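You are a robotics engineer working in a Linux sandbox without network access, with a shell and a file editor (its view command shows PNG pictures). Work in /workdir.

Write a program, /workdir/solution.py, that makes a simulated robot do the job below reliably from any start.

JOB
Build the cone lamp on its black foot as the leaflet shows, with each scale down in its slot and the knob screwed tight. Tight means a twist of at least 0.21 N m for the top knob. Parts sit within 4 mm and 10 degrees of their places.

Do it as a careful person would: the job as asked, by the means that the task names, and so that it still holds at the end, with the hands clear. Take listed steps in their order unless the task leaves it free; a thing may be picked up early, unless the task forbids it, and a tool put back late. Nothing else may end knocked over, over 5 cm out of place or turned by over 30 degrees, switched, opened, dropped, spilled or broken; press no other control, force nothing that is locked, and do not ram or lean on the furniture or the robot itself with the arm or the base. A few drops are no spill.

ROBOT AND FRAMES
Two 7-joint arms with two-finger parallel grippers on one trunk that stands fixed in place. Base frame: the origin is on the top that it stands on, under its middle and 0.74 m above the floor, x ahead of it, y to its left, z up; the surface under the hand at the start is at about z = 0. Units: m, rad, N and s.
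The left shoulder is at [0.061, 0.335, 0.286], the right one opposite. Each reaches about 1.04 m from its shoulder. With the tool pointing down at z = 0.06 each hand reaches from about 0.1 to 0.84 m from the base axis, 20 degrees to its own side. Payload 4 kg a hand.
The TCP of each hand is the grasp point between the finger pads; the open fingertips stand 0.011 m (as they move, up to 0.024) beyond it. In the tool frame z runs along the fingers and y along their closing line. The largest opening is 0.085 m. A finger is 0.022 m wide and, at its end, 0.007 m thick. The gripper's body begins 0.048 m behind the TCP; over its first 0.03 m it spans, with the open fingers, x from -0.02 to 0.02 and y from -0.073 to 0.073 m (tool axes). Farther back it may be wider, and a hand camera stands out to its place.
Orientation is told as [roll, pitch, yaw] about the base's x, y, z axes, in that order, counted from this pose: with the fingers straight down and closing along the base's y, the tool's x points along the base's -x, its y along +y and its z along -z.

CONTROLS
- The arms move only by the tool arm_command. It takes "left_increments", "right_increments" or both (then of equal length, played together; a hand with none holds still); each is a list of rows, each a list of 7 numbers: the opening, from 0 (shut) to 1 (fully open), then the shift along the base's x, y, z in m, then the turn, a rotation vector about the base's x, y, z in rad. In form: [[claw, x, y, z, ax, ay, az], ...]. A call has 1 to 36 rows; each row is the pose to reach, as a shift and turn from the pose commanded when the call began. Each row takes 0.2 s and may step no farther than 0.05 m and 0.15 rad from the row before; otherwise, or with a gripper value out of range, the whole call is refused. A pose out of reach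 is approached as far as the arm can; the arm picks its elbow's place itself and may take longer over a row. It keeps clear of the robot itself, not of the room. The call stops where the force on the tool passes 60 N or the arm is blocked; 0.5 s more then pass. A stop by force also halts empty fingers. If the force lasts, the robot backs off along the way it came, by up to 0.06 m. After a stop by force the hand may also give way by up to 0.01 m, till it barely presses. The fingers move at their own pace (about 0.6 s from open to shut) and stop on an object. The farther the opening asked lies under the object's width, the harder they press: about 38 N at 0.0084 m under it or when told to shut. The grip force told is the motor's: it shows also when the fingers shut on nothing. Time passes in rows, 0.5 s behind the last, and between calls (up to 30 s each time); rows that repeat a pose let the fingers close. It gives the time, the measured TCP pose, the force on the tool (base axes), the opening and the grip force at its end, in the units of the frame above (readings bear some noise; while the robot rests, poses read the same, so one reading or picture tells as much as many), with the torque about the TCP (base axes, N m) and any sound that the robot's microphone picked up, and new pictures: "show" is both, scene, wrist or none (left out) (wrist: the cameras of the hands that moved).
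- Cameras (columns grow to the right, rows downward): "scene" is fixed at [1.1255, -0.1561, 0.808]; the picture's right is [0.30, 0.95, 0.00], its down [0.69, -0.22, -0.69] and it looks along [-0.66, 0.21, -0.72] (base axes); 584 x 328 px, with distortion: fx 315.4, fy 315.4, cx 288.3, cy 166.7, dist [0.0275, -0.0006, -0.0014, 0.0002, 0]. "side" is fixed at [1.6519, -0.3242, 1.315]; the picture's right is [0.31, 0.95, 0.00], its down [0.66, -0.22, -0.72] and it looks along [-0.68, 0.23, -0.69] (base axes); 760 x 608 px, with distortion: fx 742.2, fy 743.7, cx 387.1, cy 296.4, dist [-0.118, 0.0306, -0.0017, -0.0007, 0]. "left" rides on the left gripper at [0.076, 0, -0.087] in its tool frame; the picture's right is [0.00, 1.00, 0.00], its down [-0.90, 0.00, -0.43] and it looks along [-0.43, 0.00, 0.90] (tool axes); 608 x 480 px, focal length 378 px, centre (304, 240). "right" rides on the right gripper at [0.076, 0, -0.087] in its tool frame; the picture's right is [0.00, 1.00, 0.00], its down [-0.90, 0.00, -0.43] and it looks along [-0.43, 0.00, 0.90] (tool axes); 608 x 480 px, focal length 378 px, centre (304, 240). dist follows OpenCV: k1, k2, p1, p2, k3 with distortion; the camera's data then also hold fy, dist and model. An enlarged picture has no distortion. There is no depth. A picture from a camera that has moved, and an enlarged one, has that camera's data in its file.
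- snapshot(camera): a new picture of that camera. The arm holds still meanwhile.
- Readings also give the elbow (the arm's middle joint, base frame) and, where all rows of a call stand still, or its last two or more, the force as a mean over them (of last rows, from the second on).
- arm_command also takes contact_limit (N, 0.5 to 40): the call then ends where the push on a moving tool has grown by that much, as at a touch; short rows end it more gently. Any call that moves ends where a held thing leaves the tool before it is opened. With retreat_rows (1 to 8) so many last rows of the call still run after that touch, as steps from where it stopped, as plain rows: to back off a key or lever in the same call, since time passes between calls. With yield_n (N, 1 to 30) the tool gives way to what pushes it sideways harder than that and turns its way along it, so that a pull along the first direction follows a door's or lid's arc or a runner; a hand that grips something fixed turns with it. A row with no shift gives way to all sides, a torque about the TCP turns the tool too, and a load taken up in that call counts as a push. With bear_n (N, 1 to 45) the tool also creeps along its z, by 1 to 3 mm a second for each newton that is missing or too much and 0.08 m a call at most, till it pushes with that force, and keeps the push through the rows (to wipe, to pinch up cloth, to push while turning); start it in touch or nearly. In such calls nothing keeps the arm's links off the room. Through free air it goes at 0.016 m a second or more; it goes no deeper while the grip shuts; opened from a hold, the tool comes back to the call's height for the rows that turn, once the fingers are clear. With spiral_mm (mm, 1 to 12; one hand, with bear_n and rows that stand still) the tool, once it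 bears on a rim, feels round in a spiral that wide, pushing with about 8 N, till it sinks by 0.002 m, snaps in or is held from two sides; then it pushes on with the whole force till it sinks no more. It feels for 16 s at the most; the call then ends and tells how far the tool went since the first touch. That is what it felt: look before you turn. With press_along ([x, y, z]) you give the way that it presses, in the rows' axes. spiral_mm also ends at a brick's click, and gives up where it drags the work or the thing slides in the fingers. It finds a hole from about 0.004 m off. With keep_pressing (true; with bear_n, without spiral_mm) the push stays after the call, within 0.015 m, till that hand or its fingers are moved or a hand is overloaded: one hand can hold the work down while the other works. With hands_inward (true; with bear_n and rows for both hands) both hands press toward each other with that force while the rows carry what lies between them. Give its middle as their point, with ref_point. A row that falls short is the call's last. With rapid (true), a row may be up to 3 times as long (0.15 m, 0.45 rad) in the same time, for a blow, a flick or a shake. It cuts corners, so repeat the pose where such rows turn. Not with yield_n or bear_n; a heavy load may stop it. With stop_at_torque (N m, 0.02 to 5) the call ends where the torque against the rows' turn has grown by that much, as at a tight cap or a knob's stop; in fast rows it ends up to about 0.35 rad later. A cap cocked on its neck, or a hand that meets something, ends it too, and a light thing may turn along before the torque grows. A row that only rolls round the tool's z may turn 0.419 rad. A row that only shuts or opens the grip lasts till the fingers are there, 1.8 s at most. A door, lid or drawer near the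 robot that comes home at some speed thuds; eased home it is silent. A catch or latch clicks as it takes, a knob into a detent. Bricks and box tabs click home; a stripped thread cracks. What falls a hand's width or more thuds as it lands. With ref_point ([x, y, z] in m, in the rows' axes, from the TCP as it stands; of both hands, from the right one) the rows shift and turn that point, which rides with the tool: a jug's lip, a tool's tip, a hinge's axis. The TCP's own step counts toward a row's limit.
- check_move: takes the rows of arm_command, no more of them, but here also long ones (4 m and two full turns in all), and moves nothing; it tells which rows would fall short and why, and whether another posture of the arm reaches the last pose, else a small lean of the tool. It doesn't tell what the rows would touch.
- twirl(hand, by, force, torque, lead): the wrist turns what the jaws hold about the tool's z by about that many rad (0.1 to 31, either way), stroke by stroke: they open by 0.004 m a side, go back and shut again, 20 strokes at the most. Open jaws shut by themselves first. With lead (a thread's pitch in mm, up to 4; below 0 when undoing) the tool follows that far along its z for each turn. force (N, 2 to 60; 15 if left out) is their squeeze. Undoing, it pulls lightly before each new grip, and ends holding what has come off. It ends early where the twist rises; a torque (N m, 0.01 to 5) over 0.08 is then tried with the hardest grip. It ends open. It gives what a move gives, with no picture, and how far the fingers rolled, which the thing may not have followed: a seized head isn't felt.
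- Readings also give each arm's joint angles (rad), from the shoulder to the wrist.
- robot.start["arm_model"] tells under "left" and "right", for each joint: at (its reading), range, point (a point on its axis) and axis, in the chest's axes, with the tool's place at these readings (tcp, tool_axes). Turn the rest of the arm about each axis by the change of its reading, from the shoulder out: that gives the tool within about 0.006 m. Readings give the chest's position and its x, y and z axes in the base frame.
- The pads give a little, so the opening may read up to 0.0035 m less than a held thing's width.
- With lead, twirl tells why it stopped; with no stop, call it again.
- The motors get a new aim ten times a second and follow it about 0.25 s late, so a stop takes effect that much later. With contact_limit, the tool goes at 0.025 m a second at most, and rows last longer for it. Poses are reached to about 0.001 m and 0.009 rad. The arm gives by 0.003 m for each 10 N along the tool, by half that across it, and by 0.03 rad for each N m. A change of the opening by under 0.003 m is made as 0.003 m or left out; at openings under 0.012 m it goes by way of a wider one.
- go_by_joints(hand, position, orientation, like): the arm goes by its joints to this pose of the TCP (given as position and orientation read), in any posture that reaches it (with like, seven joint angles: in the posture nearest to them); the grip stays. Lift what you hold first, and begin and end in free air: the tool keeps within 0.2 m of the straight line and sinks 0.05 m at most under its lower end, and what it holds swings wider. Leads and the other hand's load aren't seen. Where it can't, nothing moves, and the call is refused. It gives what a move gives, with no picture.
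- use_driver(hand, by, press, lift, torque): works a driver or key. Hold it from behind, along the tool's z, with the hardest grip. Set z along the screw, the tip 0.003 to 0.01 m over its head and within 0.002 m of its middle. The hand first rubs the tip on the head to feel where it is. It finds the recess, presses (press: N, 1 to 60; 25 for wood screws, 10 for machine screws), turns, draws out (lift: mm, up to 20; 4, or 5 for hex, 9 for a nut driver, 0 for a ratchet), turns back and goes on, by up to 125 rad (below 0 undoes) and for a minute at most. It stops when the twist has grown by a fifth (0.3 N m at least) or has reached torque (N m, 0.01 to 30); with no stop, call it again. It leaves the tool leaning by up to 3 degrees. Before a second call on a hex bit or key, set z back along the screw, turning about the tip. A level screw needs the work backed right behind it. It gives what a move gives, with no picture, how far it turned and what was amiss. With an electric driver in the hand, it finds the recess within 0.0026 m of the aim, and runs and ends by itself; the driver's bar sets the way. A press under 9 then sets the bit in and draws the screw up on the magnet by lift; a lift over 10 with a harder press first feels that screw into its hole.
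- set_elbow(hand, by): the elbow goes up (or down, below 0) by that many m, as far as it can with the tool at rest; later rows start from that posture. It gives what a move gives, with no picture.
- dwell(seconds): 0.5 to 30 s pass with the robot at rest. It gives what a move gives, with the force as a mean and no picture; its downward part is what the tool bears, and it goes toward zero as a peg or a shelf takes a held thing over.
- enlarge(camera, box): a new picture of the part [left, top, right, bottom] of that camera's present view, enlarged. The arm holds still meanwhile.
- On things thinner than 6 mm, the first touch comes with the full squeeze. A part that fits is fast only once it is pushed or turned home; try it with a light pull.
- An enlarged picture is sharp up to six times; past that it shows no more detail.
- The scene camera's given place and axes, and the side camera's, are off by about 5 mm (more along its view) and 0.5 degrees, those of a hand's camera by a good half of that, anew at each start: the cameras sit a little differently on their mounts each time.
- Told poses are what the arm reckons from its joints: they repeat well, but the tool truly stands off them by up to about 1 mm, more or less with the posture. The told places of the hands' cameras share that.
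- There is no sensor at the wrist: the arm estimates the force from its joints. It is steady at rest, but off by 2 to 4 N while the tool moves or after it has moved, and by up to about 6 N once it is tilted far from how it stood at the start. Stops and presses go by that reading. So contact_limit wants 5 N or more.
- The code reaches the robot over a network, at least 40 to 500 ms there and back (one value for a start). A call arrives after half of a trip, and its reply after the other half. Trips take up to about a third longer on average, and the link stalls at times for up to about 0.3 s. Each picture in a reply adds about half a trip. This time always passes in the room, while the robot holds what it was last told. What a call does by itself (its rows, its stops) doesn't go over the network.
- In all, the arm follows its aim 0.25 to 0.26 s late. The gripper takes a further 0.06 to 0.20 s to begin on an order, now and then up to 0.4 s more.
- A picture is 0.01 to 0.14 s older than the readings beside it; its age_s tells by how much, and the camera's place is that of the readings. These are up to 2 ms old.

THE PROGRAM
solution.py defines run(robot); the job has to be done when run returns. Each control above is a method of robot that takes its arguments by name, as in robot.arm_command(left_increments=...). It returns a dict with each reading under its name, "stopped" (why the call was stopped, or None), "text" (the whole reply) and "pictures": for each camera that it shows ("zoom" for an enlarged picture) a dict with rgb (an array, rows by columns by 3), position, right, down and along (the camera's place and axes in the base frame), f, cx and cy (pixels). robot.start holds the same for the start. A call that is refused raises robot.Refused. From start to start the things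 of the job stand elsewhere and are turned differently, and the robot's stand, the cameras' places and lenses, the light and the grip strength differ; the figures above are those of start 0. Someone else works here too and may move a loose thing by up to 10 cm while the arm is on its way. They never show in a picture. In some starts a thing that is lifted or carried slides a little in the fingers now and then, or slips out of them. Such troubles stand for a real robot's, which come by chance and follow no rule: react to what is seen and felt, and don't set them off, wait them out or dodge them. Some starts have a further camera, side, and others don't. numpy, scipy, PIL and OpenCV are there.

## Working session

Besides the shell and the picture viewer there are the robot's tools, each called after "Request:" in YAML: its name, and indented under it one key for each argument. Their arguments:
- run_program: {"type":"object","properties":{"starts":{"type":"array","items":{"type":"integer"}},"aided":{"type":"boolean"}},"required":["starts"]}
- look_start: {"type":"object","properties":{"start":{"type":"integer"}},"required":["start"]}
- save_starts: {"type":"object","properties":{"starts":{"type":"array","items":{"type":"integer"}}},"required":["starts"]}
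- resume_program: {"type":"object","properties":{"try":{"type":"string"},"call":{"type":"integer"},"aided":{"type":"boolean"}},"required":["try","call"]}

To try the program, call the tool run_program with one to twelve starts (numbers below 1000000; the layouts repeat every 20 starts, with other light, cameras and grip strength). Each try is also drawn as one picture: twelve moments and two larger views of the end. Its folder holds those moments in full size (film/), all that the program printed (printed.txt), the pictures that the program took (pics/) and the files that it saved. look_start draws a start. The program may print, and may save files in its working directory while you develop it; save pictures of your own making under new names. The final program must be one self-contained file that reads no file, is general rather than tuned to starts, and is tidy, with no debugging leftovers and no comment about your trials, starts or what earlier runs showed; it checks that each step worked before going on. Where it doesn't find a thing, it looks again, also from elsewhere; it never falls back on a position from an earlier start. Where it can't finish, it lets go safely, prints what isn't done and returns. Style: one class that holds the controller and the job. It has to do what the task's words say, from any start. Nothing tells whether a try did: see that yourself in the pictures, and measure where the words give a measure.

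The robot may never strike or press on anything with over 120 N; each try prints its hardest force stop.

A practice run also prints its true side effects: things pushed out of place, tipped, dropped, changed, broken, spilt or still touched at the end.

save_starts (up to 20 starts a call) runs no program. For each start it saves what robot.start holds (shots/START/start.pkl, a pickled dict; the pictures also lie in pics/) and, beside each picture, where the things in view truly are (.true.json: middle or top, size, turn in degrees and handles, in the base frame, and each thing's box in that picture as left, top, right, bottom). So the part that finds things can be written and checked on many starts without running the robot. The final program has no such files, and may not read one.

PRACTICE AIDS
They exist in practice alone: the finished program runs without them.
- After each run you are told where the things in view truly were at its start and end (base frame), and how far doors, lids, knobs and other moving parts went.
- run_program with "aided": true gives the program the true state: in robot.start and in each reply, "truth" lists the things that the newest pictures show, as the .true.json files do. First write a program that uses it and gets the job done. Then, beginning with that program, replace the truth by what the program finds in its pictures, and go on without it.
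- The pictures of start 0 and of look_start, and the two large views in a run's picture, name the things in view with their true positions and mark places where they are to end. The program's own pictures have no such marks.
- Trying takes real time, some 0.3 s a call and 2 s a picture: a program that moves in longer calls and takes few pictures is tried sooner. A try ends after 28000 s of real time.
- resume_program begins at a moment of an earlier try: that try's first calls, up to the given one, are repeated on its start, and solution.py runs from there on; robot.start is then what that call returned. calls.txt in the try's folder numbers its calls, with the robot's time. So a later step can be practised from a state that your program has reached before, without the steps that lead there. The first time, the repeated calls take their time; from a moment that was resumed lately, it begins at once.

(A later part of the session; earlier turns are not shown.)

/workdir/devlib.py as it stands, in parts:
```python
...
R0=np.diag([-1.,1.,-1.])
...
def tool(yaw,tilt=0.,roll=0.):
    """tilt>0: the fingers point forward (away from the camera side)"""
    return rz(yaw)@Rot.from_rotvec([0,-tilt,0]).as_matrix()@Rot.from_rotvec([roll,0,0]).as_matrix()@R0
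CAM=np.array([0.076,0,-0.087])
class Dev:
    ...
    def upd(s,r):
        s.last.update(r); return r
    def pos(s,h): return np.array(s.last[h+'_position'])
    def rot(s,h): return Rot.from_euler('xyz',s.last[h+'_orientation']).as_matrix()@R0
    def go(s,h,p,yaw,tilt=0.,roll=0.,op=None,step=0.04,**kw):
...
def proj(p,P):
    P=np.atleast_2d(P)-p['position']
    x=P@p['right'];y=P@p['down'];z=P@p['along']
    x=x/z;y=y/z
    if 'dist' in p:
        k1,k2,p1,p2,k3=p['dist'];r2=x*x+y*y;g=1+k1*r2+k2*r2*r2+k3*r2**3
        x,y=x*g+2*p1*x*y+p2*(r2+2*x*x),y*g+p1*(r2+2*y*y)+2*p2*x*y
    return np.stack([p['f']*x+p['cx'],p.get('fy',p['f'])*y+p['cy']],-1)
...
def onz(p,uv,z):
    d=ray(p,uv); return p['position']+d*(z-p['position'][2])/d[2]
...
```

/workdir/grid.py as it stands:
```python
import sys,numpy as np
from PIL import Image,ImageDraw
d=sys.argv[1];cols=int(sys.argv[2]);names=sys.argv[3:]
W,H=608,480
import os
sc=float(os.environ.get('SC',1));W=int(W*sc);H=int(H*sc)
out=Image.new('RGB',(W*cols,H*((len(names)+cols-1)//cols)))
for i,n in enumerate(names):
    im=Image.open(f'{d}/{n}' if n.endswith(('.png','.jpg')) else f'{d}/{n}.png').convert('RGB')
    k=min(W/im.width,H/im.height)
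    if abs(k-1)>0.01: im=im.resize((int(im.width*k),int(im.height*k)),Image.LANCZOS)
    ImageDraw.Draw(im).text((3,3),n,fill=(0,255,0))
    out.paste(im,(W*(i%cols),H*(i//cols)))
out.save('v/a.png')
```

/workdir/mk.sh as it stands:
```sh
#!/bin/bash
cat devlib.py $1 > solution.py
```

Request:
run_program:
  starts: [0]

```text
start 0: the program ran to its end; ended at 73 s after 56 calls; force stops 0; side effects: none; picture: runs/007_start0/film.png
truly, at the start (base frame, m): light sleeve middle [0.453, 0.088, 0.052], turned -139.0 degrees; large lamp ring middle [0.622, -0.077, 0.029], turned 141.0 degrees; large veneer scale middle [0.743, -0.135, 0.069], turned 135.0 degrees; large veneer scale middle [0.673, -0.206, 0.069], turned 135.0 degrees; large veneer scale middle [0.602, -0.277, 0.069], turned 135.0 degrees; large veneer scale middle [0.791, -0.183, 0.069], turned -45.0 degrees; large veneer scale middle [0.72, -0.253, 0.069], turned -45.0 degrees; large veneer scale middle [0.65, -0.324, 0.069], turned -45.0 degrees; medium lamp ring middle [0.482, -0.194, 0.027], turned -125.0 degrees; medium veneer scale middle [0.28, 0.328, 0.078], turned 135.0 degrees; medium veneer scale middle [0.209, 0.258, 0.078], turned 135.0 degrees; medium veneer scale middle [0.138, 0.187, 0.078], turned 135.0 degrees; medium veneer scale middle [0.335, 0.273, 0.078], turned -45.0 degrees; medium veneer scale middle [0.265, 0.202, 0.078], turned -45.0 degrees; medium veneer scale middle [0.194, 0.131, 0.078], turned -45.0 degrees; small lamp ring middle [0.545, 0.146, 0.014], turned -18.0 degrees
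truly, at the end (base frame, m): light sleeve middle [0.453, 0.088, 0.052], turned -139.0 degrees; large lamp ring middle [0.622, -0.077, 0.029], turned 141.0 degrees; large veneer scale middle [0.743, -0.135, 0.069], turned 135.0 degrees; large veneer scale middle [0.673, -0.206, 0.069], turned 135.0 degrees; large veneer scale middle [0.602, -0.277, 0.069], turned 135.0 degrees; large veneer scale middle [0.791, -0.183, 0.069], turned -45.0 degrees; large veneer scale middle [0.72, -0.253, 0.069], turned -45.0 degrees; large veneer scale middle [0.65, -0.324, 0.069], turned -45.0 degrees; medium lamp ring middle [0.482, -0.194, 0.027], turned -125.0 degrees; medium veneer scale middle [0.28, 0.328, 0.078], turned 135.0 degrees; medium veneer scale middle [0.209, 0.258, 0.078], turned 135.0 degrees; medium veneer scale middle [0.138, 0.187, 0.078], turned 135.0 degrees; medium veneer scale middle [0.335, 0.273, 0.078], turned -45.0 degrees; medium veneer scale middle [0.265, 0.202, 0.078], turned -45.0 degrees; medium veneer scale middle [0.194, 0.131, 0.078], turned -45.0 degrees; small lamp ring middle [0.545, 0.146, 0.014], turned -18.0 degrees
.] err [-0.5 -0.2 -0.1] [0. 0. 0.] [ -98  541 -667 1614  363 1114 2478] [0.1, -0.3, 1.8] 1.0
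z- [ 0.  0. -2.] err [-0.4 -0.3 -0.3] [2. 2. 0.] [ -96  545 -667 1618  365 1107 2477] [-0.2, -0.6, 1.9] 1.1
z- [ 0.  0. -2.] err [-0.2 -0.4 -0.4] [2. 0. 0.] [ -96  546 -665 1621  367 1101 2475] [-0.8, -0.3, 2.0] 1.0
z- [ 0.  0. -2.] err [-0.3 -0.3 -0.3] [2. 0. 0.] [ -96  550 -663 1625  368 1096 2473] [-1.3, 0.2, 2.3] 1.0
z- [ 0.  0. -2.] err [-0.3 -0.3  0.4] [2. 0. 0.] [ -94  552 -663 1627  370 1093 2473] [-1.5, 0.0, 1.9] 1.1
up [ 0.  0. 20.] err [-0.5 -0.5  0.4] [2. 0. 0.] [-105  527 -677 1595  353 1145 2489] [0.5, -0.9, -1.8] 1.2
dn [  0.   0. -20.] err [ 0.2 -0.4 -0.1] [2. 2. 0.] [ -96  553 -665 1627  372 1093 2471] [-0.5, -0.3, 1.5] 1.2
up [ 0.  0. 20.] err [-0.3 -0.9  0. ] [2. 0. 0.] [-105  529 -679 1595  354 1145 2487] [1.1, 0.2, -1.2] 1.2
dn [  0.   0. -20.] err [-0.5 -0.2  0. ] [2. 2. 0.] [ -96  553 -667 1628  374 1093 2470] [1.1, -1.4, 1.9] 1.2
up [ 0.  0. 20.] err [-0.5 -0.6  0.2] [2. 0. 0.] [-106  529 -681 1595  354 1145 2487] [0.4, -1.3, -0.1] 1.3
dn [  0.   0. -20.] err [ 0.1 -0.2 -0.1] [2. 2. 0.] [ -98  553 -668 1627  374 1094 2470] [1.2, -0.9, 1.8] 1.2
up [ 0.  0. 20.] err [-0.4 -0.7 -0.1] [2. 0. 0.] [-108  529 -682 1593  356 1145 2485] [1.9, 0.0, -0.6] 2.8
dnslow [  0.   0. -20.] err [ 0.1 -0.4  0.1] [2. 2. 0.] [ -99  555 -670 1627  375 1094 2468] [0.4, -0.4, 1.8] 2.8
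up [ 0.  0. 20.] err [-0.2 -0.4 -0.3] [2. 0. 0.] [-108  531 -684 1593  358 1145 2484] [0.5, -1.2, -0.8] 2.8
dnslow [  0.   0. -20.] err [0.3 0.  0.1] [2. 2. 0.] [ -99  555 -672 1627  377 1094 2468] [0.1, -1.5, 2.0] 2.9
up [ 0.  0. 20.] err [-0.1 -0.3  0.5] [2. 0. 0.] [-110  531 -686 1593  358 1147 2484] [-0.1, -0.7, -1.7] 1.2
dncl [  0.   0. -20.] err [ 0.   0.1 -0.1] [2. 2. 0.] [-101  557 -674 1625  379 1096 2466] [1.0, -2.3, 0.8] 1.6
up [ 0.  0. 20.] err [-0.1 -0.1  0.3] [2. 0. 0.] [-110  532 -688 1592  360 1148 2482] [1.2, -0.3, -1.1] 1.3
dncl [  0.   0. -20.] err [-0.1 -0.2  0. ] [2. 2. 0.] [-103  557 -675 1627  379 1094 2464] [0.0, -0.9, 1.3] 1.6
up [ 0.  0. 20.] err [-0.1 -0.3  0.3] [2. 0. 0.] [-112  532 -689 1593  361 1148 2482] [0.6, -1.0, -1.9] 1.2
dnhold [  0.   0. -20.] err [ 0.1 -0.2 -0.2] [2. 0. 0.] [-103  557 -679 1627  380 1094 2463] [2.2, 0.0, 1.9] 2.2
up [ 0.  0. 20.] err [-0.2 -0.4  0.2] [2. 0. 0.] [-112  532 -693 1593  361 1148 2480] [0.7, 0.1, -1.4] 1.2
dnhold [  0.   0. -20.] err [ 0.1 -0.1  0. ] [2. 0. 0.] [-105  557 -681 1627  382 1096 2463] [1.6, -0.8, 0.4] 2.3
```

```bash
cd /workdir; head -42 runs/007_start0/printed.txt
```

```text
 [  50.  -50. -100.] err [ 0.6 -0.2 -0.1] [2. 2. 0.] [ -99  539 -668 1604  358 1126 2485] [0.1, 0.6, 1.5] 1.6
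still [0. 0. 0.] err [ 0.3 -0.1  0. ] [2. 0. 0.] [ -98  538 -668 1606  360 1124 2482] [0.1, 0.5, 1.4] 1.0
still [0. 0. 0.] err [ 0.3 -0.1  0. ] [2. 0. 0.] [ -98  538 -668 1606  360 1124 2482] [0.1, 0.6, 1.3] 2.0
x+ [0.3 0.  0. ] err [ 0.  -0.1  0. ] [2. 0. 0.] [ -98  538 -668 1606  360 1124 2482] [0.1, 0.6, 1.3] 1.1
x+ [0.3 0.  0. ] err [-0.3 -0.1  0. ] [2. 0. 0.] [ -98  538 -668 1606  360 1124 2482] [0.0, 0.6, 1.3] 1.0
x+ [0.3 0.  0. ] err [ 0.4 -0.4 -0.1] [2. 0. 0.] [ -98  539 -668 1602  360 1126 2484] [0.1, 0.9, 1.6] 1.1
x+ [0.3 0.  0. ] err [-0.  -0.3 -0.2] [2. 0. 0.] [ -98  539 -668 1604  360 1126 2484] [0.1, 0.9, 1.6] 1.0
x+ [0.3 0.  0. ] err [-0.3 -0.3 -0.2] [2. 0. 0.] [ -98  539 -668 1604  360 1126 2484] [0.1, 0.9, 1.6] 1.1
x+ [0.3 0.  0. ] err [-0.6 -0.3 -0.2] [2. 0. 0.] [ -98  539 -668 1604  360 1126 2484] [0.1, 0.9, 1.6] 1.0
x+ [0.3 0.  0. ] err [ 0.2 -0.8  0. ] [2. 0. 0.] [ -98  541 -668 1600  360 1126 2485] [0.4, 0.9, 1.3] 1.0
x+ [0.3 0.  0. ] err [-0.2 -0.7  0. ] [2. 0. 0.] [ -98  541 -668 1600  360 1126 2485] [0.5, 1.0, 1.3] 1.0
x- [-0.3  0.   0. ] err [ 0.1 -0.7  0. ] [2. 0. 0.] [ -98  541 -668 1600  360 1126 2485] [0.4, 0.9, 1.3] 1.1
x- [-0.3  0.   0. ] err [ 0.4 -0.7  0. ] [2. 0. 0.] [ -98  541 -668 1600  360 1126 2485] [0.4, 0.9, 1.3] 1.0
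x- [-0.3  0.   0. ] err [-0.3 -0.4 -0.2] [2. 0. 0.] [ -98  541 -668 1604  360 1124 2484] [0.9, 1.0, 1.4] 1.0
x- [-0.3  0.   0. ] err [ 0.1 -0.4 -0.2] [2. 0. 0.] [ -98  539 -668 1604  360 1124 2484] [1.0, 1.0, 1.4] 1.0
x- [-0.3  0.   0. ] err [ 0.4 -0.4 -0.2] [2. 0. 0.] [ -98  541 -668 1604  360 1124 2484] [1.0, 0.9, 1.4] 1.1
x- [-0.3  0.   0. ] err [-0.3  0.  -0.4] [2. 2. 0.] [ -98  539 -668 1606  360 1124 2482] [1.1, 0.7, 1.4] 1.0
x- [-0.3  0.   0. ] err [ 0.   0.1 -0.2] [2. 0. 0.] [ -98  539 -668 1606  360 1124 2482] [1.2, 0.5, 1.3] 1.0
x- [-0.3  0.   0. ] err [ 0.3  0.1 -0.3] [2. 0. 0.] [ -98  539 -668 1606  360 1124 2482] [1.2, 0.6, 1.4] 1.0
y+ [0.  0.5 0. ] err [ 0.3 -0.4 -0.3] [2. 0. 0.] [ -98  539 -668 1606  360 1124 2482] [1.1, 0.5, 1.3] 1.0
y+ [0.  0.5 0. ] err [-0.2  0.4 -0.2] [2. 0. 0.] [ -94  539 -668 1607  360 1124 2478] [1.4, -0.4, 1.0] 1.1
y+ [0.  0.5 0. ] err [-0.1 -0.3 -0.2] [2. 0. 0.] [ -96  538 -668 1607  360 1124 2480] [1.3, -0.4, 1.0] 1.0
y+ [0.  0.5 0. ] err [ 0.   0.2 -0.2] [2. 0. 0.] [ -93  539 -668 1604  360 1124 2477] [1.1, -0.4, 1.5] 1.0
y+ [0.  0.5 0. ] err [ 0.2  0.1 -0.2] [0. 0. 0.] [ -91  539 -668 1604  360 1126 2477] [0.5, -0.5, 1.8] 1.0
y+ [0.  0.5 0. ] err [ 0.2 -0.5 -0.3] [2. 0. 0.] [ -93  541 -668 1604  360 1124 2477] [0.5, -0.5, 1.8] 1.1
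y- [ 0.  -0.5  0. ] err [ 0.2  0.  -0.3] [2. 0. 0.] [ -93  541 -668 1604  360 1124 2477] [0.6, -0.5, 1.8] 1.0
y- [ 0.  -0.5  0. ] err [ 0.  -0.4 -0.3] [2. 0. 0.] [ -94  539 -668 1606  360 1124 2478] [0.5, 0.0, 1.7] 1.0
y- [ 0.  -0.5  0. ] err [ 0.1  0.2 -0.2] [2. 0. 0.] [ -94  539 -668 1606  360 1124 2478] [0.5, 0.1, 1.7] 1.0
y- [ 0.  -0.5  0. ] err [-0.4 -0.5 -0.4] [2. 0. 0.] [ -98  538 -670 1607  360 1122 2480] [0.7, 0.3, 1.6] 1.1
y- [ 0.  -0.5  0. ] err [-0.4  0.1 -0.3] [2. 0. 0.] [ -98  538 -670 1607  360 1122 2480] [0.8, 0.3, 1.6] 1.0
y- [ 0.  -0.5  0. ] err [ 0.4 -0.8 -0.5] [2. 0. 0.] [ -99  538 -670 1607  360 1122 2484] [0.6, 1.0, 1.4] 1.0
z- [ 0.  0. -2.] err [-0.4 -0.4 -0.2] [0. 2. 0.] [ -99  539 -668 1611  361 1119 2480] [1.1, 0.5, 1.9] 1.0
z- [ 0.  0. -2.] err [-0.5 -0.2 -0.1] [0. 0. 0.] [ -98  541 -667 1614  363 1114 2478] [0.1, -0.3, 1.8] 1.0
z- [ 0.  0. -2.] err [-0.4 -0.3 -0.3] [2. 2. 0.] [ -96  545 -667 1618  365 1107 2477] [-0.2, -0.6, 1.9] 1.1
z- [ 0.  0. -2.] err [-0.2 -0.4 -0.4] [2. 0. 0.] [ -96  546 -665 1621  367 1101 2475] [-0.8, -0.3, 2.0] 1.0
z- [ 0.  0. -2.] err [-0.3 -0.3 -0.3] [2. 0. 0.] [ -96  550 -663 1625  368 1096 2473] [-1.3, 0.2, 2.3] 1.0
z- [ 0.  0. -2.] err [-0.3 -0.3  0.4] [2. 0. 0.] [ -94  552 -663 1627  370 1093 2473] [-1.5, 0.0, 1.9] 1.1
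up [ 0.  0. 20.] err [-0.5 -0.5  0.4] [2. 0. 0.] [-105  527 -677 1595  353 1145 2489] [0.5, -0.9, -1.8] 1.2
dn [  0.   0. -20.] err [ 0.2 -0.4 -0.1] [2. 2. 0.] [ -96  553 -665 1627  372 1093 2471] [-0.5, -0.3, 1.5] 1.2
up [ 0.  0. 20.] err [-0.3 -0.9  0. ] [2. 0. 0.] [-105  529 -679 1595  354 1145 2487] [1.1, 0.2, -1.2] 1.2
dn [  0.   0. -20.] err [-0.5 -0.2  0. ] [2. 2. 0.] [ -96  553 -667 1628  374 1093 2470] [1.1, -1.4, 1.9] 1.2
up [ 0.  0. 20.] err [-0.5 -0.6  0.2] [2. 0. 0.] [-106  529 -681 1595  354 1145 2487] [0.4, -1.3, -0.1] 1.3
```

```bash
cd /workdir; cat > e1.py <<'E'
def run(robot):
    d=Dev(robot); D=np.radians
    np.set_printoptions(precision=2,suppress=True,linewidth=200)
    h='right'
    d.go(h,[0.686,-0.219,0.25],D(-45),op=0.5)
    d.go(h,[0.686,-0.219,0.15],D(-45),op=0.5)
    cmd=np.zeros(3);log=[]
    def step(dp,n=1,hold=0,tag='',pic=True,**kw):
        nonlocal cmd
        dp=np.array(dp,float)
        rows=[[0.5,*(dp*(i+1)/n),0,0,0] for i in range(n)]+[[0.5,*dp,0,0,0]]*hold
        r=d.upd(robot.arm_command(right_increments=[[float(x) for x in w] for w in rows],**kw));cmd=cmd+dp
        if pic:
            p=robot.enlarge(camera=h,box=[254,225,354,305])['pictures']['zoom']
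            log.append((tag,dp,cmd.copy(),{k:v for k,v in r.items() if k.startswith('right') or k=='t'},p))
    step([0,0,0],tag='still');step([0,0,0],hold=5,tag='still')
    for i in range(6):step([0.0003,0,0],tag='x+')
    for i in range(6):step([-0.0003,0,0],tag='x-')
    for i in range(4):step([0,0.0004,0],tag='y+')
    for i in range(4):step([0,-0.0004,0],tag='y-')
    for dp in([0,0,0.02],[0.03,0,0.01],[-0.03,0,0.01],[0,0.03,0.01],[0,-0.03,0.01],[0,0,0.04]):
        step(dp,2,pic=False);step(-np.array(dp),2,tag='back')
    pickle.dump(log,open('log.pkl','wb'))
E
./mk.sh e1.py
```

```text
(no output)
```

Request:
run_program:
  starts: [0]

```text
start 0: the program ran to its end; ended at 56 s after 64 calls; force stops 0; side effects: none; picture: runs/008_start0/film.png
truly, at the start (base frame, m): light sleeve middle [0.453, 0.088, 0.052], turned -139.0 degrees; large lamp ring middle [0.622, -0.077, 0.029], turned 141.0 degrees; large veneer scale middle [0.743, -0.135, 0.069], turned 135.0 degrees; large veneer scale middle [0.673, -0.206, 0.069], turned 135.0 degrees; large veneer scale middle [0.602, -0.277, 0.069], turned 135.0 degrees; large veneer scale middle [0.791, -0.183, 0.069], turned -45.0 degrees; large veneer scale middle [0.72, -0.253, 0.069], turned -45.0 degrees; large veneer scale middle [0.65, -0.324, 0.069], turned -45.0 degrees; medium lamp ring middle [0.482, -0.194, 0.027], turned -125.0 degrees; medium veneer scale middle [0.28, 0.328, 0.078], turned 135.0 degrees; medium veneer scale middle [0.209, 0.258, 0.078], turned 135.0 degrees; medium veneer scale middle [0.138, 0.187, 0.078], turned 135.0 degrees; medium veneer scale middle [0.335, 0.273, 0.078], turned -45.0 degrees; medium veneer scale middle [0.265, 0.202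, 0.078], turned -45.0 degrees; medium veneer scale middle [0.194, 0.131, 0.078], turned -45.0 degrees; small lamp ring middle [0.545, 0.146, 0.014], turned -18.0 degrees
truly, at the end (base frame, m): light sleeve middle [0.453, 0.088, 0.052], turned -139.0 degrees; large lamp ring middle [0.622, -0.077, 0.029], turned 141.0 degrees; large veneer scale middle [0.743, -0.135, 0.069], turned 135.0 degrees; large veneer scale middle [0.673, -0.206, 0.069], turned 135.0 degrees; large veneer scale middle [0.602, -0.277, 0.069], turned 135.0 degrees; large veneer scale middle [0.791, -0.183, 0.069], turned -45.0 degrees; large veneer scale middle [0.72, -0.253, 0.069], turned -45.0 degrees; large veneer scale middle [0.65, -0.324, 0.069], turned -45.0 degrees; medium lamp ring middle [0.482, -0.194, 0.027], turned -125.0 degrees; medium veneer scale middle [0.28, 0.328, 0.078], turned 135.0 degrees; medium veneer scale middle [0.209, 0.258, 0.078], turned 135.0 degrees; medium veneer scale middle [0.138, 0.187, 0.078], turned 135.0 degrees; medium veneer scale middle [0.335, 0.273, 0.078], turned -45.0 degrees; medium veneer scale middle [0.265, 0.202, 0.078], turned -45.0 degrees; medium veneer scale middle [0.194, 0.131, 0.078], turned -45.0 degrees; small lamp ring middle [0.545, 0.146, 0.014], turned -18.0 degrees
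```

```bash
cd /workdir; cat > m2.py <<'E'
from devlib import *
import sys
np.set_printoptions(precision=2,suppress=True,linewidth=200,sign=' ')
log=pickle.load(open('runs/008_start0/log.pkl','rb'))
p0=log[0][4];Image.fromarray(p0['rgb']).save('v/a.png')
g=lambda p:cv2.GaussianBlur(p['rgb'][...,0].astype(np.float32),(0,0),1.5)
uv=np.array([230,260.]);P=onz(p0,uv,0.113);dist=(P-p0['position'])@p0['along']
T=g(p0)[130:400,100:360]
for tag,dp,cmd,r,p in log:
    s=cv2.matchTemplate(g(p),T,cv2.TM_CCOEFF_NORMED);y,x=np.unravel_index(s.argmax(),s.shape)
    sub=lambda a,b,c:0.5*(a-c)/(a-2*b+c)
    sh=np.array([x+sub(*s[y,x-1:x+2])-100,y+sub(*s[y-1:y+2,x])-130])
    k=dist/p0['f']*1000
    told=proj(p,P)[0]-uv; com=proj(p0,P-cmd)[0]-uv
    print(f'{tag:6}',cmd*1000,'seen-cmd',(sh-com)*k,'seen-told',(sh-told)*k,round(s.max(),3))
E
python3 m2.py
```

```text
still  [ 0.  0.  0.] seen-cmd [ 0.01  0.02] seen-told [ 0.01  0.02] 1.0
still  [ 0.  0.  0.] seen-cmd [ 0.02  0.04] seen-told [ 0.01  0.03] 0.999
x+     [ 0.3  0.   0. ] seen-cmd [ 0.23  0.22] seen-told [ 0.    0.03] 0.999
x+     [ 0.6  0.   0. ] seen-cmd [ 0.43  0.41] seen-told [-0.01  0.04] 0.999
x+     [ 0.9  0.   0. ] seen-cmd [ 0.21 -0.15] seen-told [-0.03  0.06] 0.995
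x+     [ 1.2  0.   0. ] seen-cmd [ 0.41 -0.01] seen-told [ 0.05  0.02] 0.995
x+     [ 1.5  0.   0. ] seen-cmd [-0.28  0.68] seen-told [-0.24 -0.1 ] 0.994
x+     [ 1.8  0.   0. ] seen-cmd [-0.53  0.05] seen-told [-0.18  0.04] 0.989
x-     [ 1.5  0.   0. ] seen-cmd [-0.76 -0.2 ] seen-told [-0.17  0.05] 0.989
x-     [ 1.2  0.   0. ] seen-cmd [-0.49  0.39] seen-told [ 0. -0.] 0.994
x-     [ 0.9  0.   0. ] seen-cmd [-0.7   0.28] seen-told [-0.01 -0.05] 0.994
x-     [ 0.6  0.   0. ] seen-cmd [-0.9   0.09] seen-told [ 0.   -0.05] 0.995
x-     [ 0.3  0.   0. ] seen-cmd [-0.29  0.59] seen-told [-0.02 -0.02] 0.998
x-     [ 0.  0.  0.] seen-cmd [-0.46  0.39] seen-told [ 0.01 -0.03] 0.997
y+     [ 0.   0.4  0. ] seen-cmd [-0.21  0.15] seen-told [-0.01 -0.02] 0.998
y+     [ 0.   0.8  0. ] seen-cmd [ 0.07 -0.08] seen-told [-0.01 -0.03] 0.998
y+     [ 0.   1.2  0. ] seen-cmd [-0.55  0.2 ] seen-told [-0.15  0.07] 0.994
y+     [ 0.   1.6  0. ] seen-cmd [-0.27 -0.15] seen-told [-0.13  0.03] 0.994
y-     [ 0.   1.2  0. ] seen-cmd [-0.54  0.12] seen-told [-0.14  0.  ] 0.994
y-     [ 0.   0.8  0. ] seen-cmd [-0.83  0.34] seen-told [-0.14  0.04] 0.994
y-     [ 0.   0.4  0. ] seen-cmd [-0.17  0.11] seen-told [ 0.05 -0.04] 0.998
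y-     [ 0.  0.  0.] seen-cmd [-0.46  0.41] seen-told [ 0.03 -0.03] 0.997
back   [ 0.  0.  0.] seen-cmd [-0.21  0.15] seen-told [ 0.1   0.01] 0.998
back   [ 0.  0.  0.] seen-cmd [ 0.28  0.06] seen-told [ 0.13 -0.06] 0.998
back   [ 0.  0.  0.] seen-cmd [ 0.17  0.65] seen-told [ 0.11 -0.01] 0.997
back   [ 0.  0.  0.] seen-cmd [-0.32  0.27] seen-told [ 0.17  0.24] 0.996
back   [ 0.  0.  0.] seen-cmd [-0.18  0.22] seen-told [ 0.14  0.19] 0.997
back   [ 0.  0.  0.] seen-cmd [ 0.06  0.58] seen-told [ 0.12  0.22] 0.997
```

```bash
cd /workdir
cat > kin.py <<'E'
import numpy as np
from scipy.spatial.transform import Rotation as Rot
def rodr(v):
    t=np.linalg.norm(v)
    if t<1e-12: return np.eye(3)
    x,y,z=v/t;K=np.array([[0,-z,y],[z,0,-x],[-y,x,0]])
    return np.eye(3)+np.sin(t)*K+(1-np.cos(t))*K@K
class Arm:
    def __init__(s,start,h):
        m=start['arm_model'][h];c=np.array(start['chest position']);A=np.array(start['chest axes']).T
        s.at=np.array(m['at']);s.lim=np.array(m['range']);s.pt=np.array(m['point'])@A.T+c;s.ax=np.array(m['axis'])@A.T
        s.ax/=np.linalg.norm(s.ax,axis=1)[:,None]
        s.tcp=A@m['tcp']+c;s.R=Rot.from_matrix(A@np.array(m['tool_axes']).T).as_matrix()
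    def fk(s,q):
        R=np.eye(3);t=np.zeros(3);P=[];X=[]
        for i in range(7):
            P.append(R@s.pt[i]+t);X.append(R@s.ax[i])
            Q=rodr(s.ax[i]*(q[i]-s.at[i]));t=t+R@(s.pt[i]-Q@s.pt[i]);R=R@Q
        return R@s.tcp+t,R@s.R,np.array(P),np.array(X)
E
python3 - <<'E'
import sys;sys.path.insert(0,'/workdir')
from kin import *
import pickle
np.set_printoptions(precision=4,suppress=True,linewidth=200)
st=pickle.load(open('/workdir/shots/0/start.pkl','rb'))
for h in('left','right'):
    a=Arm(st,h);p,R,P,X=a.fk(np.zeros(7));print(h,p);print(R);print(np.hstack([P,X]))
a=Arm(st,'right');print(a.fk([0.014, 0.944, -0.419, 0.906, 0.34, 1.344, 2.004])[0],[0.6865, -0.2189, 0.1574])
print(a.fk([-0.113, 0.534, -0.209, 1.695, -1.138, 1.187, -1.016])[0],[0.5206, -0.039, 0.3232])
for s in range(20):
    st=pickle.load(open(f'/workdir/shots/{s}/start.pkl','rb'));print(s,st['left_joint angles'],st['right_joint angles'],st['chest position'][2])
E
```

```text
left [0.06   0.3286 1.3303]
[[-1.      0.0004  0.0001]
 [-0.0004 -1.     -0.    ]
 [ 0.0001 -0.      1.    ]]
[[ 0.0599  0.33    0.1574  0.      0.     -1.    ]
 [ 0.0599  0.3354  0.2857 -0.0002  1.      0.    ]
 [ 0.0599  0.3418  0.4961  0.     -0.      1.    ]
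 [ 0.06    0.3354  0.7065 -0.0003  1.     -0.    ]
 [ 0.0599  0.329   0.9149 -0.     -0.      1.    ]
 [ 0.06    0.3288  1.0208 -0.0004  1.     -0.    ]
 [ 0.06    0.3287  1.1882  0.0001 -0.      1.    ]]
right [ 0.0601 -0.3286  1.3304]
[[-1.      0.0002  0.0002]
 [-0.0002 -1.      0.    ]
 [ 0.0002  0.      1.    ]]
[[ 0.0601 -0.33    0.1574  0.      0.      1.    ]
 [ 0.06   -0.3354  0.2857 -0.0002  1.      0.    ]
 [ 0.0601 -0.3418  0.4961 -0.0001  0.     -1.    ]
 [ 0.0601 -0.3354  0.7065 -0.0002  1.     -0.    ]
 [ 0.0601 -0.329   0.915  -0.0001 -0.     -1.    ]
 [ 0.0601 -0.3288  1.0209 -0.0002  1.      0.    ]
 [ 0.0601 -0.3287  1.1884 -0.0002 -0.     -1.    ]]
[ 0.6867 -0.2184  0.1579] [0.6865, -0.2189, 0.1574]
[ 0.5203 -0.0388  0.3232] [0.5206, -0.039, 0.3232]
0 [0.094, 0.271, -0.424, 1.569, 0.113, 1.326, 2.609] [-0.014, 0.391, -0.731, 1.48, 0.262, 1.37, 2.41] 0.2857
1 [-0.48, 0.585, -1.204, 1.445, 0.545, 1.478, 2.428] [-0.183, 0.25, -0.716, 1.539, 0.164, 1.415, 2.599] 0.2857
2 [0.49, 0.003, -0.024, 1.597, 0.0, 1.543, 2.627] [-0.182, 0.337, -0.803, 1.606, 0.248, 1.306, 2.482] 0.286
3 [-0.187, 0.304, -0.784, 1.567, 0.218, 1.361, 2.522] [-0.124, 0.349, -0.798, 1.508, 0.253, 1.389, 2.456] 0.2858
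4 [-0.11, 0.237, -0.614, 1.569, 0.14, 1.379, 2.623] [0.297, 0.157, -0.401, 1.435, 0.063, 1.56, 2.447] 0.286
5 [-0.466, 0.267, -0.998, 1.646, 0.229, 1.354, 2.574] [-0.194, 0.236, -0.721, 1.503, 0.157, 1.459, 2.615] 0.2859
6 [-0.148, 0.213, -0.62, 1.574, 0.126, 1.396, 2.658] [0.239, 0.103, -0.391, 1.504, 0.04, 1.541, 2.512] 0.2858
7 [-0.648, 0.682, -1.48, 1.501, 0.679, 1.567, 2.334] [0.051, 0.38, -0.651, 1.456, 0.232, 1.382, 2.431] 0.2858
8 [-0.216, 0.337, -0.869, 1.534, 0.262, 1.389, 2.468] [-0.396, 0.429, -0.892, 1.454, 0.333, 1.417, 2.639] 0.2859
9 [-0.524, 0.595, -1.25, 1.468, 0.564, 1.478, 2.421] [-0.154, 0.255, -0.717, 1.443, 0.169, 1.504, 2.585] 0.2857
10 [0.002, 0.222, -0.471, 1.567, 0.103, 1.377, 2.658] [-0.494, 0.262, -1.077, 1.457, 0.232, 1.557, 2.571] 0.2858
11 [-0.044, 0.368, -0.728, 1.497, 0.246, 1.368, 2.44] [-0.15, 0.271, -0.712, 1.525, 0.175, 1.412, 2.573] 0.2857
12 [0.033, 0.346, -0.621, 1.471, 0.202, 1.388, 2.478] [-0.515, 0.384, -0.972, 1.41, 0.316, 1.51, 2.7] 0.2857
13 [-0.613, 0.504, -1.449, 1.628, 0.503, 1.461, 2.262] [-0.026, 0.29, -0.597, 1.538, 0.164, 1.365, 2.555] 0.2859
14 [-0.457, 0.503, -1.065, 1.45, 0.438, 1.443, 2.534] [0.237, 0.129, -0.428, 1.484, 0.052, 1.541, 2.478] 0.2859
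15 [-0.264, 0.37, -0.654, 1.473, 0.227, 1.375, 2.738] [-0.051, 0.288, -0.602, 1.595, 0.168, 1.312, 2.564] 0.2857
16 [-0.353, 0.264, -0.869, 1.674, 0.211, 1.3, 2.585] [-0.127, 0.353, -0.799, 1.511, 0.255, 1.386, 2.454] 0.286
17 [0.337, 0.021, -0.194, 1.58, 0.003, 1.541, 2.613] [0.278, 0.157, -0.419, 1.489, 0.065, 1.51, 2.447] 0.2857
18 [-0.368, 0.564, -1.075, 1.398, 0.492, 1.464, 2.45] [0.021, 0.267, -0.536, 1.463, 0.136, 1.449, 2.585] 0.2859
19 [-0.449, 0.415, -1.239, 1.484, 0.391, 1.518, 2.356] [-0.412, 0.534, -1.07, 1.422, 0.466, 1.456, 2.491] 0.2857
```

```bash
cd /workdir; cat >> kin.py <<'E'
    def ik(s,p,R,q0=None):
        side=1 if s.pt[0][1]>0 else -1
        if q0 is None:
            w=p-0.31*R[:,2]-s.pt[1];az=np.arctan2(w[1],w[0])
            q=np.array([az*s.ax[0][2],0.5,0,1.4,0,1.2,0.]);free=True
        else: q=np.array(q0,float)
        for it in range(80):
            t,Q,P,X=s.fk(q)
            e=np.r_[p-t,0.3*Rot.from_matrix(R@Q.T).as_rotvec()]
            J=np.vstack([np.cross(X,t-P).T,0.3*X.T])
            Ji=J.T@np.linalg.inv(J@J.T+1e-4*np.eye(6))
            g=np.zeros(7);g[2]=-0.3*q[2]
            g+=np.clip(q,s.lim[:,0]+0.12,s.lim[:,1]-0.12)-q
            dq=Ji@e+(g-Ji@J@g)*(it<70)
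            q+=dq*min(1,0.4/np.abs(dq).max());q[6]=(q[6]+np.pi)%(2*np.pi)-np.pi
            if np.abs(dq).max()<1e-3:break
        return q,np.linalg.norm(e),min((q-s.lim[:,0]).min(),(s.lim[:,1]-q).min())
E
cat > e1.py <<'E'
def run(robot):
    d=Dev(robot); D=np.radians
    np.set_printoptions(precision=3,suppress=True,linewidth=200)
    arm={h:Arm(robot.start,h) for h in('left','right')}
    out=open('log.txt','w');pics={}
    def jgo(h,p,yaw,tilt=0):
        R=tool(D(yaw),D(tilt));p=np.array(p,float);q,e,m=arm[h].ik(p,R);t=d.last['t']
        try: r=d.upd(robot.go_by_joints(hand=h,position=p.tolist(),orientation=Rot.from_matrix(R@R0).as_euler('xyz').tolist(),like=q.tolist()))
        except robot.Refused as x: print('refused',h,p,yaw,tilt,q,e,m,x,file=out);return
        print(h,p,yaw,tilt,q,round(e,4),round(m,2),'->',np.array(r[h+'_joint angles'])-q,(d.pos(h)-p)*1000,round(r['t']-t,1),r['stopped'],[l for l in r['text'].split('\n') if not l.startswith(('left_','right_','chest','t:'))],file=out)
    def cam(h,c,yaw,tilt): jgo(h,np.array(c)-tool(D(yaw),D(tilt))@CAM,yaw,tilt)
    def snap(h,n):
        pics[n]=robot.snapshot(camera=h)['pictures'][h];pics[n]['hand']=h;pics[n]['tcp']=d.pos(h);pics[n]['R']=d.rot(h);pics[n]['q']=d.last[h+'_joint angles']
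    def view(h,P,n,m=12):
        R=d.rot(h);p=dict(position=d.pos(h)+R@CAM,right=R[:,1],down=R@[-0.903,0,-0.43],along=R@[-0.43,0,0.903],f=378.3,cx=304,cy=240)
        uv=proj(p,np.array(P));lo=np.maximum(uv.min(0)-m,0);hi=np.minimum(uv.max(0)+m,[608,480])
        pics[n]=robot.enlarge(camera=h,box=[int(x) for x in(*lo,*hi)])['pictures']['zoom'];pics[n]['hand']=h;pics[n]['tcp']=d.pos(h);pics[n]['R']=d.rot(h);pics[n]['q']=d.last[h+'_joint angles']
    F=np.array([0.44,-0.028,0])
    if robot.start['truth'][2]['centre'][0]<0.72 and robot.start['truth'][2]['name'].startswith('large v'): F+=[-0.035,-0.035,0]
    PF=[F+[0.055*np.cos(a),0.055*np.sin(a),0.025] for a in np.arange(8)*np.pi/4]+[F+[0,0,0.22]]
    cam('left',[0.33,0.22,0.52],170,-25);snap('left','o0')
    cam('right',[0.66,-0.16,0.52],-170,-25);snap('right','o1')
    cam('right',[0.45,-0.35,0.5],-170,-25)
    cam('left',[0.56,0.05,0.52],140,-25);snap('left','o2')
    for h,s in(('left',1),('right',-1)):
        for i,(yaw,tilt,z,off) in enumerate([(135,-25,0.52,0),(135,-45,0.38,0),(15,0,0.36,.06),(135,0,0.36,.06),(255,0,0.36,.06),(215,-30,0.38,0)]):
            y=D(s*yaw)
            cam(h,F+[-off*np.cos(y),-off*np.sin(y),z],s*yaw,tilt);view(h,PF,f'c{h}{i}')
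            if i==0: snap(h,'o3'+h)
        cam(h,[0.42,s*0.35,0.5],s*170,-25)
    pickle.dump(pics,open('pics.pkl','wb'));out.close()
E
cat kin.py e1.py > e2.py; ./mk.sh e2.py
```

```text
(no output)
```

Request:
run_program:
  starts: [0]
  aided: true

```text
start 0: the program ran to its end; ended at 107 s after 35 calls; force stops 0; side effects: none; picture: runs/009_start0/film.png
truly, at the start (base frame, m): light sleeve middle [0.453, 0.088, 0.052], turned -139.0 degrees; large lamp ring middle [0.622, -0.077, 0.029], turned 141.0 degrees; large veneer scale middle [0.743, -0.135, 0.069], turned 135.0 degrees; large veneer scale middle [0.673, -0.206, 0.069], turned 135.0 degrees; large veneer scale middle [0.602, -0.277, 0.069], turned 135.0 degrees; large veneer scale middle [0.791, -0.183, 0.069], turned -45.0 degrees; large veneer scale middle [0.72, -0.253, 0.069], turned -45.0 degrees; large veneer scale middle [0.65, -0.324, 0.069], turned -45.0 degrees; medium lamp ring middle [0.482, -0.194, 0.027], turned -125.0 degrees; medium veneer scale middle [0.28, 0.328, 0.078], turned 135.0 degrees; medium veneer scale middle [0.209, 0.258, 0.078], turned 135.0 degrees; medium veneer scale middle [0.138, 0.187, 0.078], turned 135.0 degrees; medium veneer scale middle [0.335, 0.273, 0.078], turned -45.0 degrees; medium veneer scale middle [0.265, 0.202, 0.078], turned -45.0 degrees; medium veneer scale middle [0.194, 0.131, 0.078], turned -45.0 degrees; small lamp ring middle [0.545, 0.146, 0.014], turned -18.0 degrees
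truly, at the end (base frame, m): light sleeve middle [0.453, 0.088, 0.052], turned -139.0 degrees; large lamp ring middle [0.622, -0.077, 0.029], turned 141.0 degrees; large veneer scale middle [0.743, -0.135, 0.069], turned 135.0 degrees; large veneer scale middle [0.673, -0.206, 0.069], turned 135.0 degrees; large veneer scale middle [0.602, -0.277, 0.069], turned 135.0 degrees; large veneer scale middle [0.791, -0.183, 0.069], turned -45.0 degrees; large veneer scale middle [0.72, -0.253, 0.069], turned -45.0 degrees; large veneer scale middle [0.65, -0.324, 0.069], turned -45.0 degrees; medium lamp ring middle [0.482, -0.194, 0.027], turned -125.0 degrees; medium veneer scale middle [0.28, 0.328, 0.078], turned 135.0 degrees; medium veneer scale middle [0.209, 0.258, 0.078], turned 135.0 degrees; medium veneer scale middle [0.138, 0.187, 0.078], turned 135.0 degrees; medium veneer scale middle [0.335, 0.273, 0.078], turned -45.0 degrees; medium veneer scale middle [0.265, 0.202, 0.078], turned -45.0 degrees; medium veneer scale middle [0.194, 0.131, 0.078], turned -45.0 degrees; small lamp ring middle [0.545, 0.146, 0.014], turned -18.0 degrees
```

```bash
cd /workdir; cut -c1-330 runs/009_start0/log.txt
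```

```text
left [0.298 0.226 0.409] 170 -25 [ 0.657 -0.434  0.012  1.935  0.208  1.253 -0.496] 0.0 0.6 -> [-0.051  0.001 -0.026 -0.001 -0.02  -0.005  0.025] [ 0.224 -0.176 -0.032] 9.8 None []
right [ 0.628 -0.166  0.409] -170 -25 [ 0.312  0.358  0.005  1.182  0.059  1.169 -0.145] 0.0 0.87 -> [-0.021  0.005 -0.035 -0.007  0.018  0.007 -0.009] [-0.076 -0.024 -0.332] 8.8 None []
right [ 0.418 -0.356  0.389] -170 -25 [-0.222 -0.187 -0.006  1.853 -0.185  1.076  0.444] 0.0 0.68 -> [ 0.02   0.     0.015 -0.001  0.005  0.003 -0.001] [-0.076  0.076  0.068] 3.2 None []
left [0.535 0.071 0.409] 140 -25 [ 0.43   0.24  -0.005  1.347 -0.121  1.135  0.291] 0.0 0.91 -> [ 0.041  0.003  0.05  -0.003 -0.012  0.006  0.004] [ 0.399 -0.841 -0.832] 3.3 None []
left [ 0.417 -0.005  0.409] 135 -25 [ 0.734  0.108 -0.005  1.509 -0.022  1.089  0.052] 0.0 0.95 -> [-0.052 -0.    -0.06   0.002  0.012 -0.003 -0.007] [-0.894 -0.006 -0.332] 2.2 None []
left [ 0.446 -0.034  0.265] 135 -45 [ 0.623  0.2   -0.126  2.125 -0.287  0.035  0.332] 0.0 0.41 -> [-0.016  0.001 -0.021  0.003  0.083 -0.007 -0.081] [-0.7   -0.3   -0.342] 5.1 None []
left [ 0.455 -0.024  0.273] 15 0 [ 0.725  0.557 -0.004  1.208  0.002  1.377  2.151] 0.0 0.66 -> [-0.037  0.    -0.073  0.005  0.042 -0.005 -0.029] [-0.355  0.159 -0.2  ] 6.7 None []
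left [ 0.429 -0.017  0.273] 135 0 [ 0.751  0.497 -0.002  1.309  0.001  1.336  0.033] 0.0 0.71 -> [ 0.008 -0.001  0.018 -0.    -0.01   0.001  0.012] [0.314 0.386 0.2  ] 7.6 None []
left [ 0.436 -0.043  0.273] 255 0 [ 0.782  0.554  0.004  1.212 -0.002  1.376 -2.087] 0.0 0.67 -> [ 0.016 -0.001  0.027  0.003 -0.014 -0.002  0.008] [ 0.241 -0.045 -0.4  ] 7.6 None []
left [ 0.422 -0.041  0.267] 215 -30 [ 1.099  0.554  0.005  1.37   0.533  1.331 -1.864] 0.0 0.71 -> [ 0.001  0.005  0.    -0.005 -0.001  0.006  0.   ] [-0.118 -0.199 -0.056] 3.1 None []
left [0.388 0.356 0.389] 170 -25 [-0.254 -0.26  -0.007  1.903 -0.197  1.103  0.475] 0.0 0.63 -> [ 0.017  0.002  0.01  -0.004  0.009  0.005 -0.014] [0.024 0.124 0.568] 8.2 None []
right [ 0.417 -0.051  0.409] -135 -25 [ 0.606  0.024 -0.005  1.601 -0.083  1.088  0.198] 0.0 0.93 -> [-0.194  0.007 -0.201 -0.009  0.011  0.003 -0.01 ] [-0.194  0.206  0.068] 3.2 None []
right [ 0.446 -0.022  0.265] -135 -45 [ 0.576  0.124 -0.005  2.222 -1.426  0.144  1.57 ] 0.0 0.31 -> [-0.033  0.    -0.039 -0.002  0.019 -0.006 -0.018] [0.    0.2   0.458] 5.9 None []
right [ 0.455 -0.032  0.273] -15 0 [ 0.64   0.47  -0.004  1.353  0.002  1.319  2.235] 0.0 0.72 -> [-0.015 -0.002 -0.022  0.003  0.01  -0.005 -0.006] [ 0.245 -0.259  0.2  ] 5.7 None []
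right [ 0.429 -0.039  0.273] -135 0 [ 0.662  0.41  -0.004  1.448  0.002  1.283  0.119] 0.0 0.76 -> [ 0.024 -0.     0.037 -0.001 -0.018  0.002  0.017] [0.114 0.414 0.1  ] 7.5 None []
right [ 0.436 -0.013  0.273] -255 0 [ 0.701  0.462  0.005  1.365 -0.002  1.314 -2.006] 0.0 0.73 -> [ 0.011 -0.001  0.018  0.003 -0.008 -0.003  0.006] [-0.259 -0.355 -0.6  ] 7.6 None []
right [ 0.422 -0.015  0.267] -215 -30 [ 1.044  0.445  0.004  1.555  0.553  1.241 -1.86 ] 0.0 0.8 -> [-0.002  0.002 -0.002 -0.     0.002  0.     0.001] [-0.218 -0.001 -0.356] 3.2 None []
right [ 0.388 -0.356  0.389] -170 -25 [-0.255 -0.26  -0.007  1.904 -0.197  1.103  0.476] 0.0 0.63 -> [ 0.037  0.     0.031  0.     0.007 -0.    -0.005] [-0.076 -0.624  0.168] 8.2 None []
```

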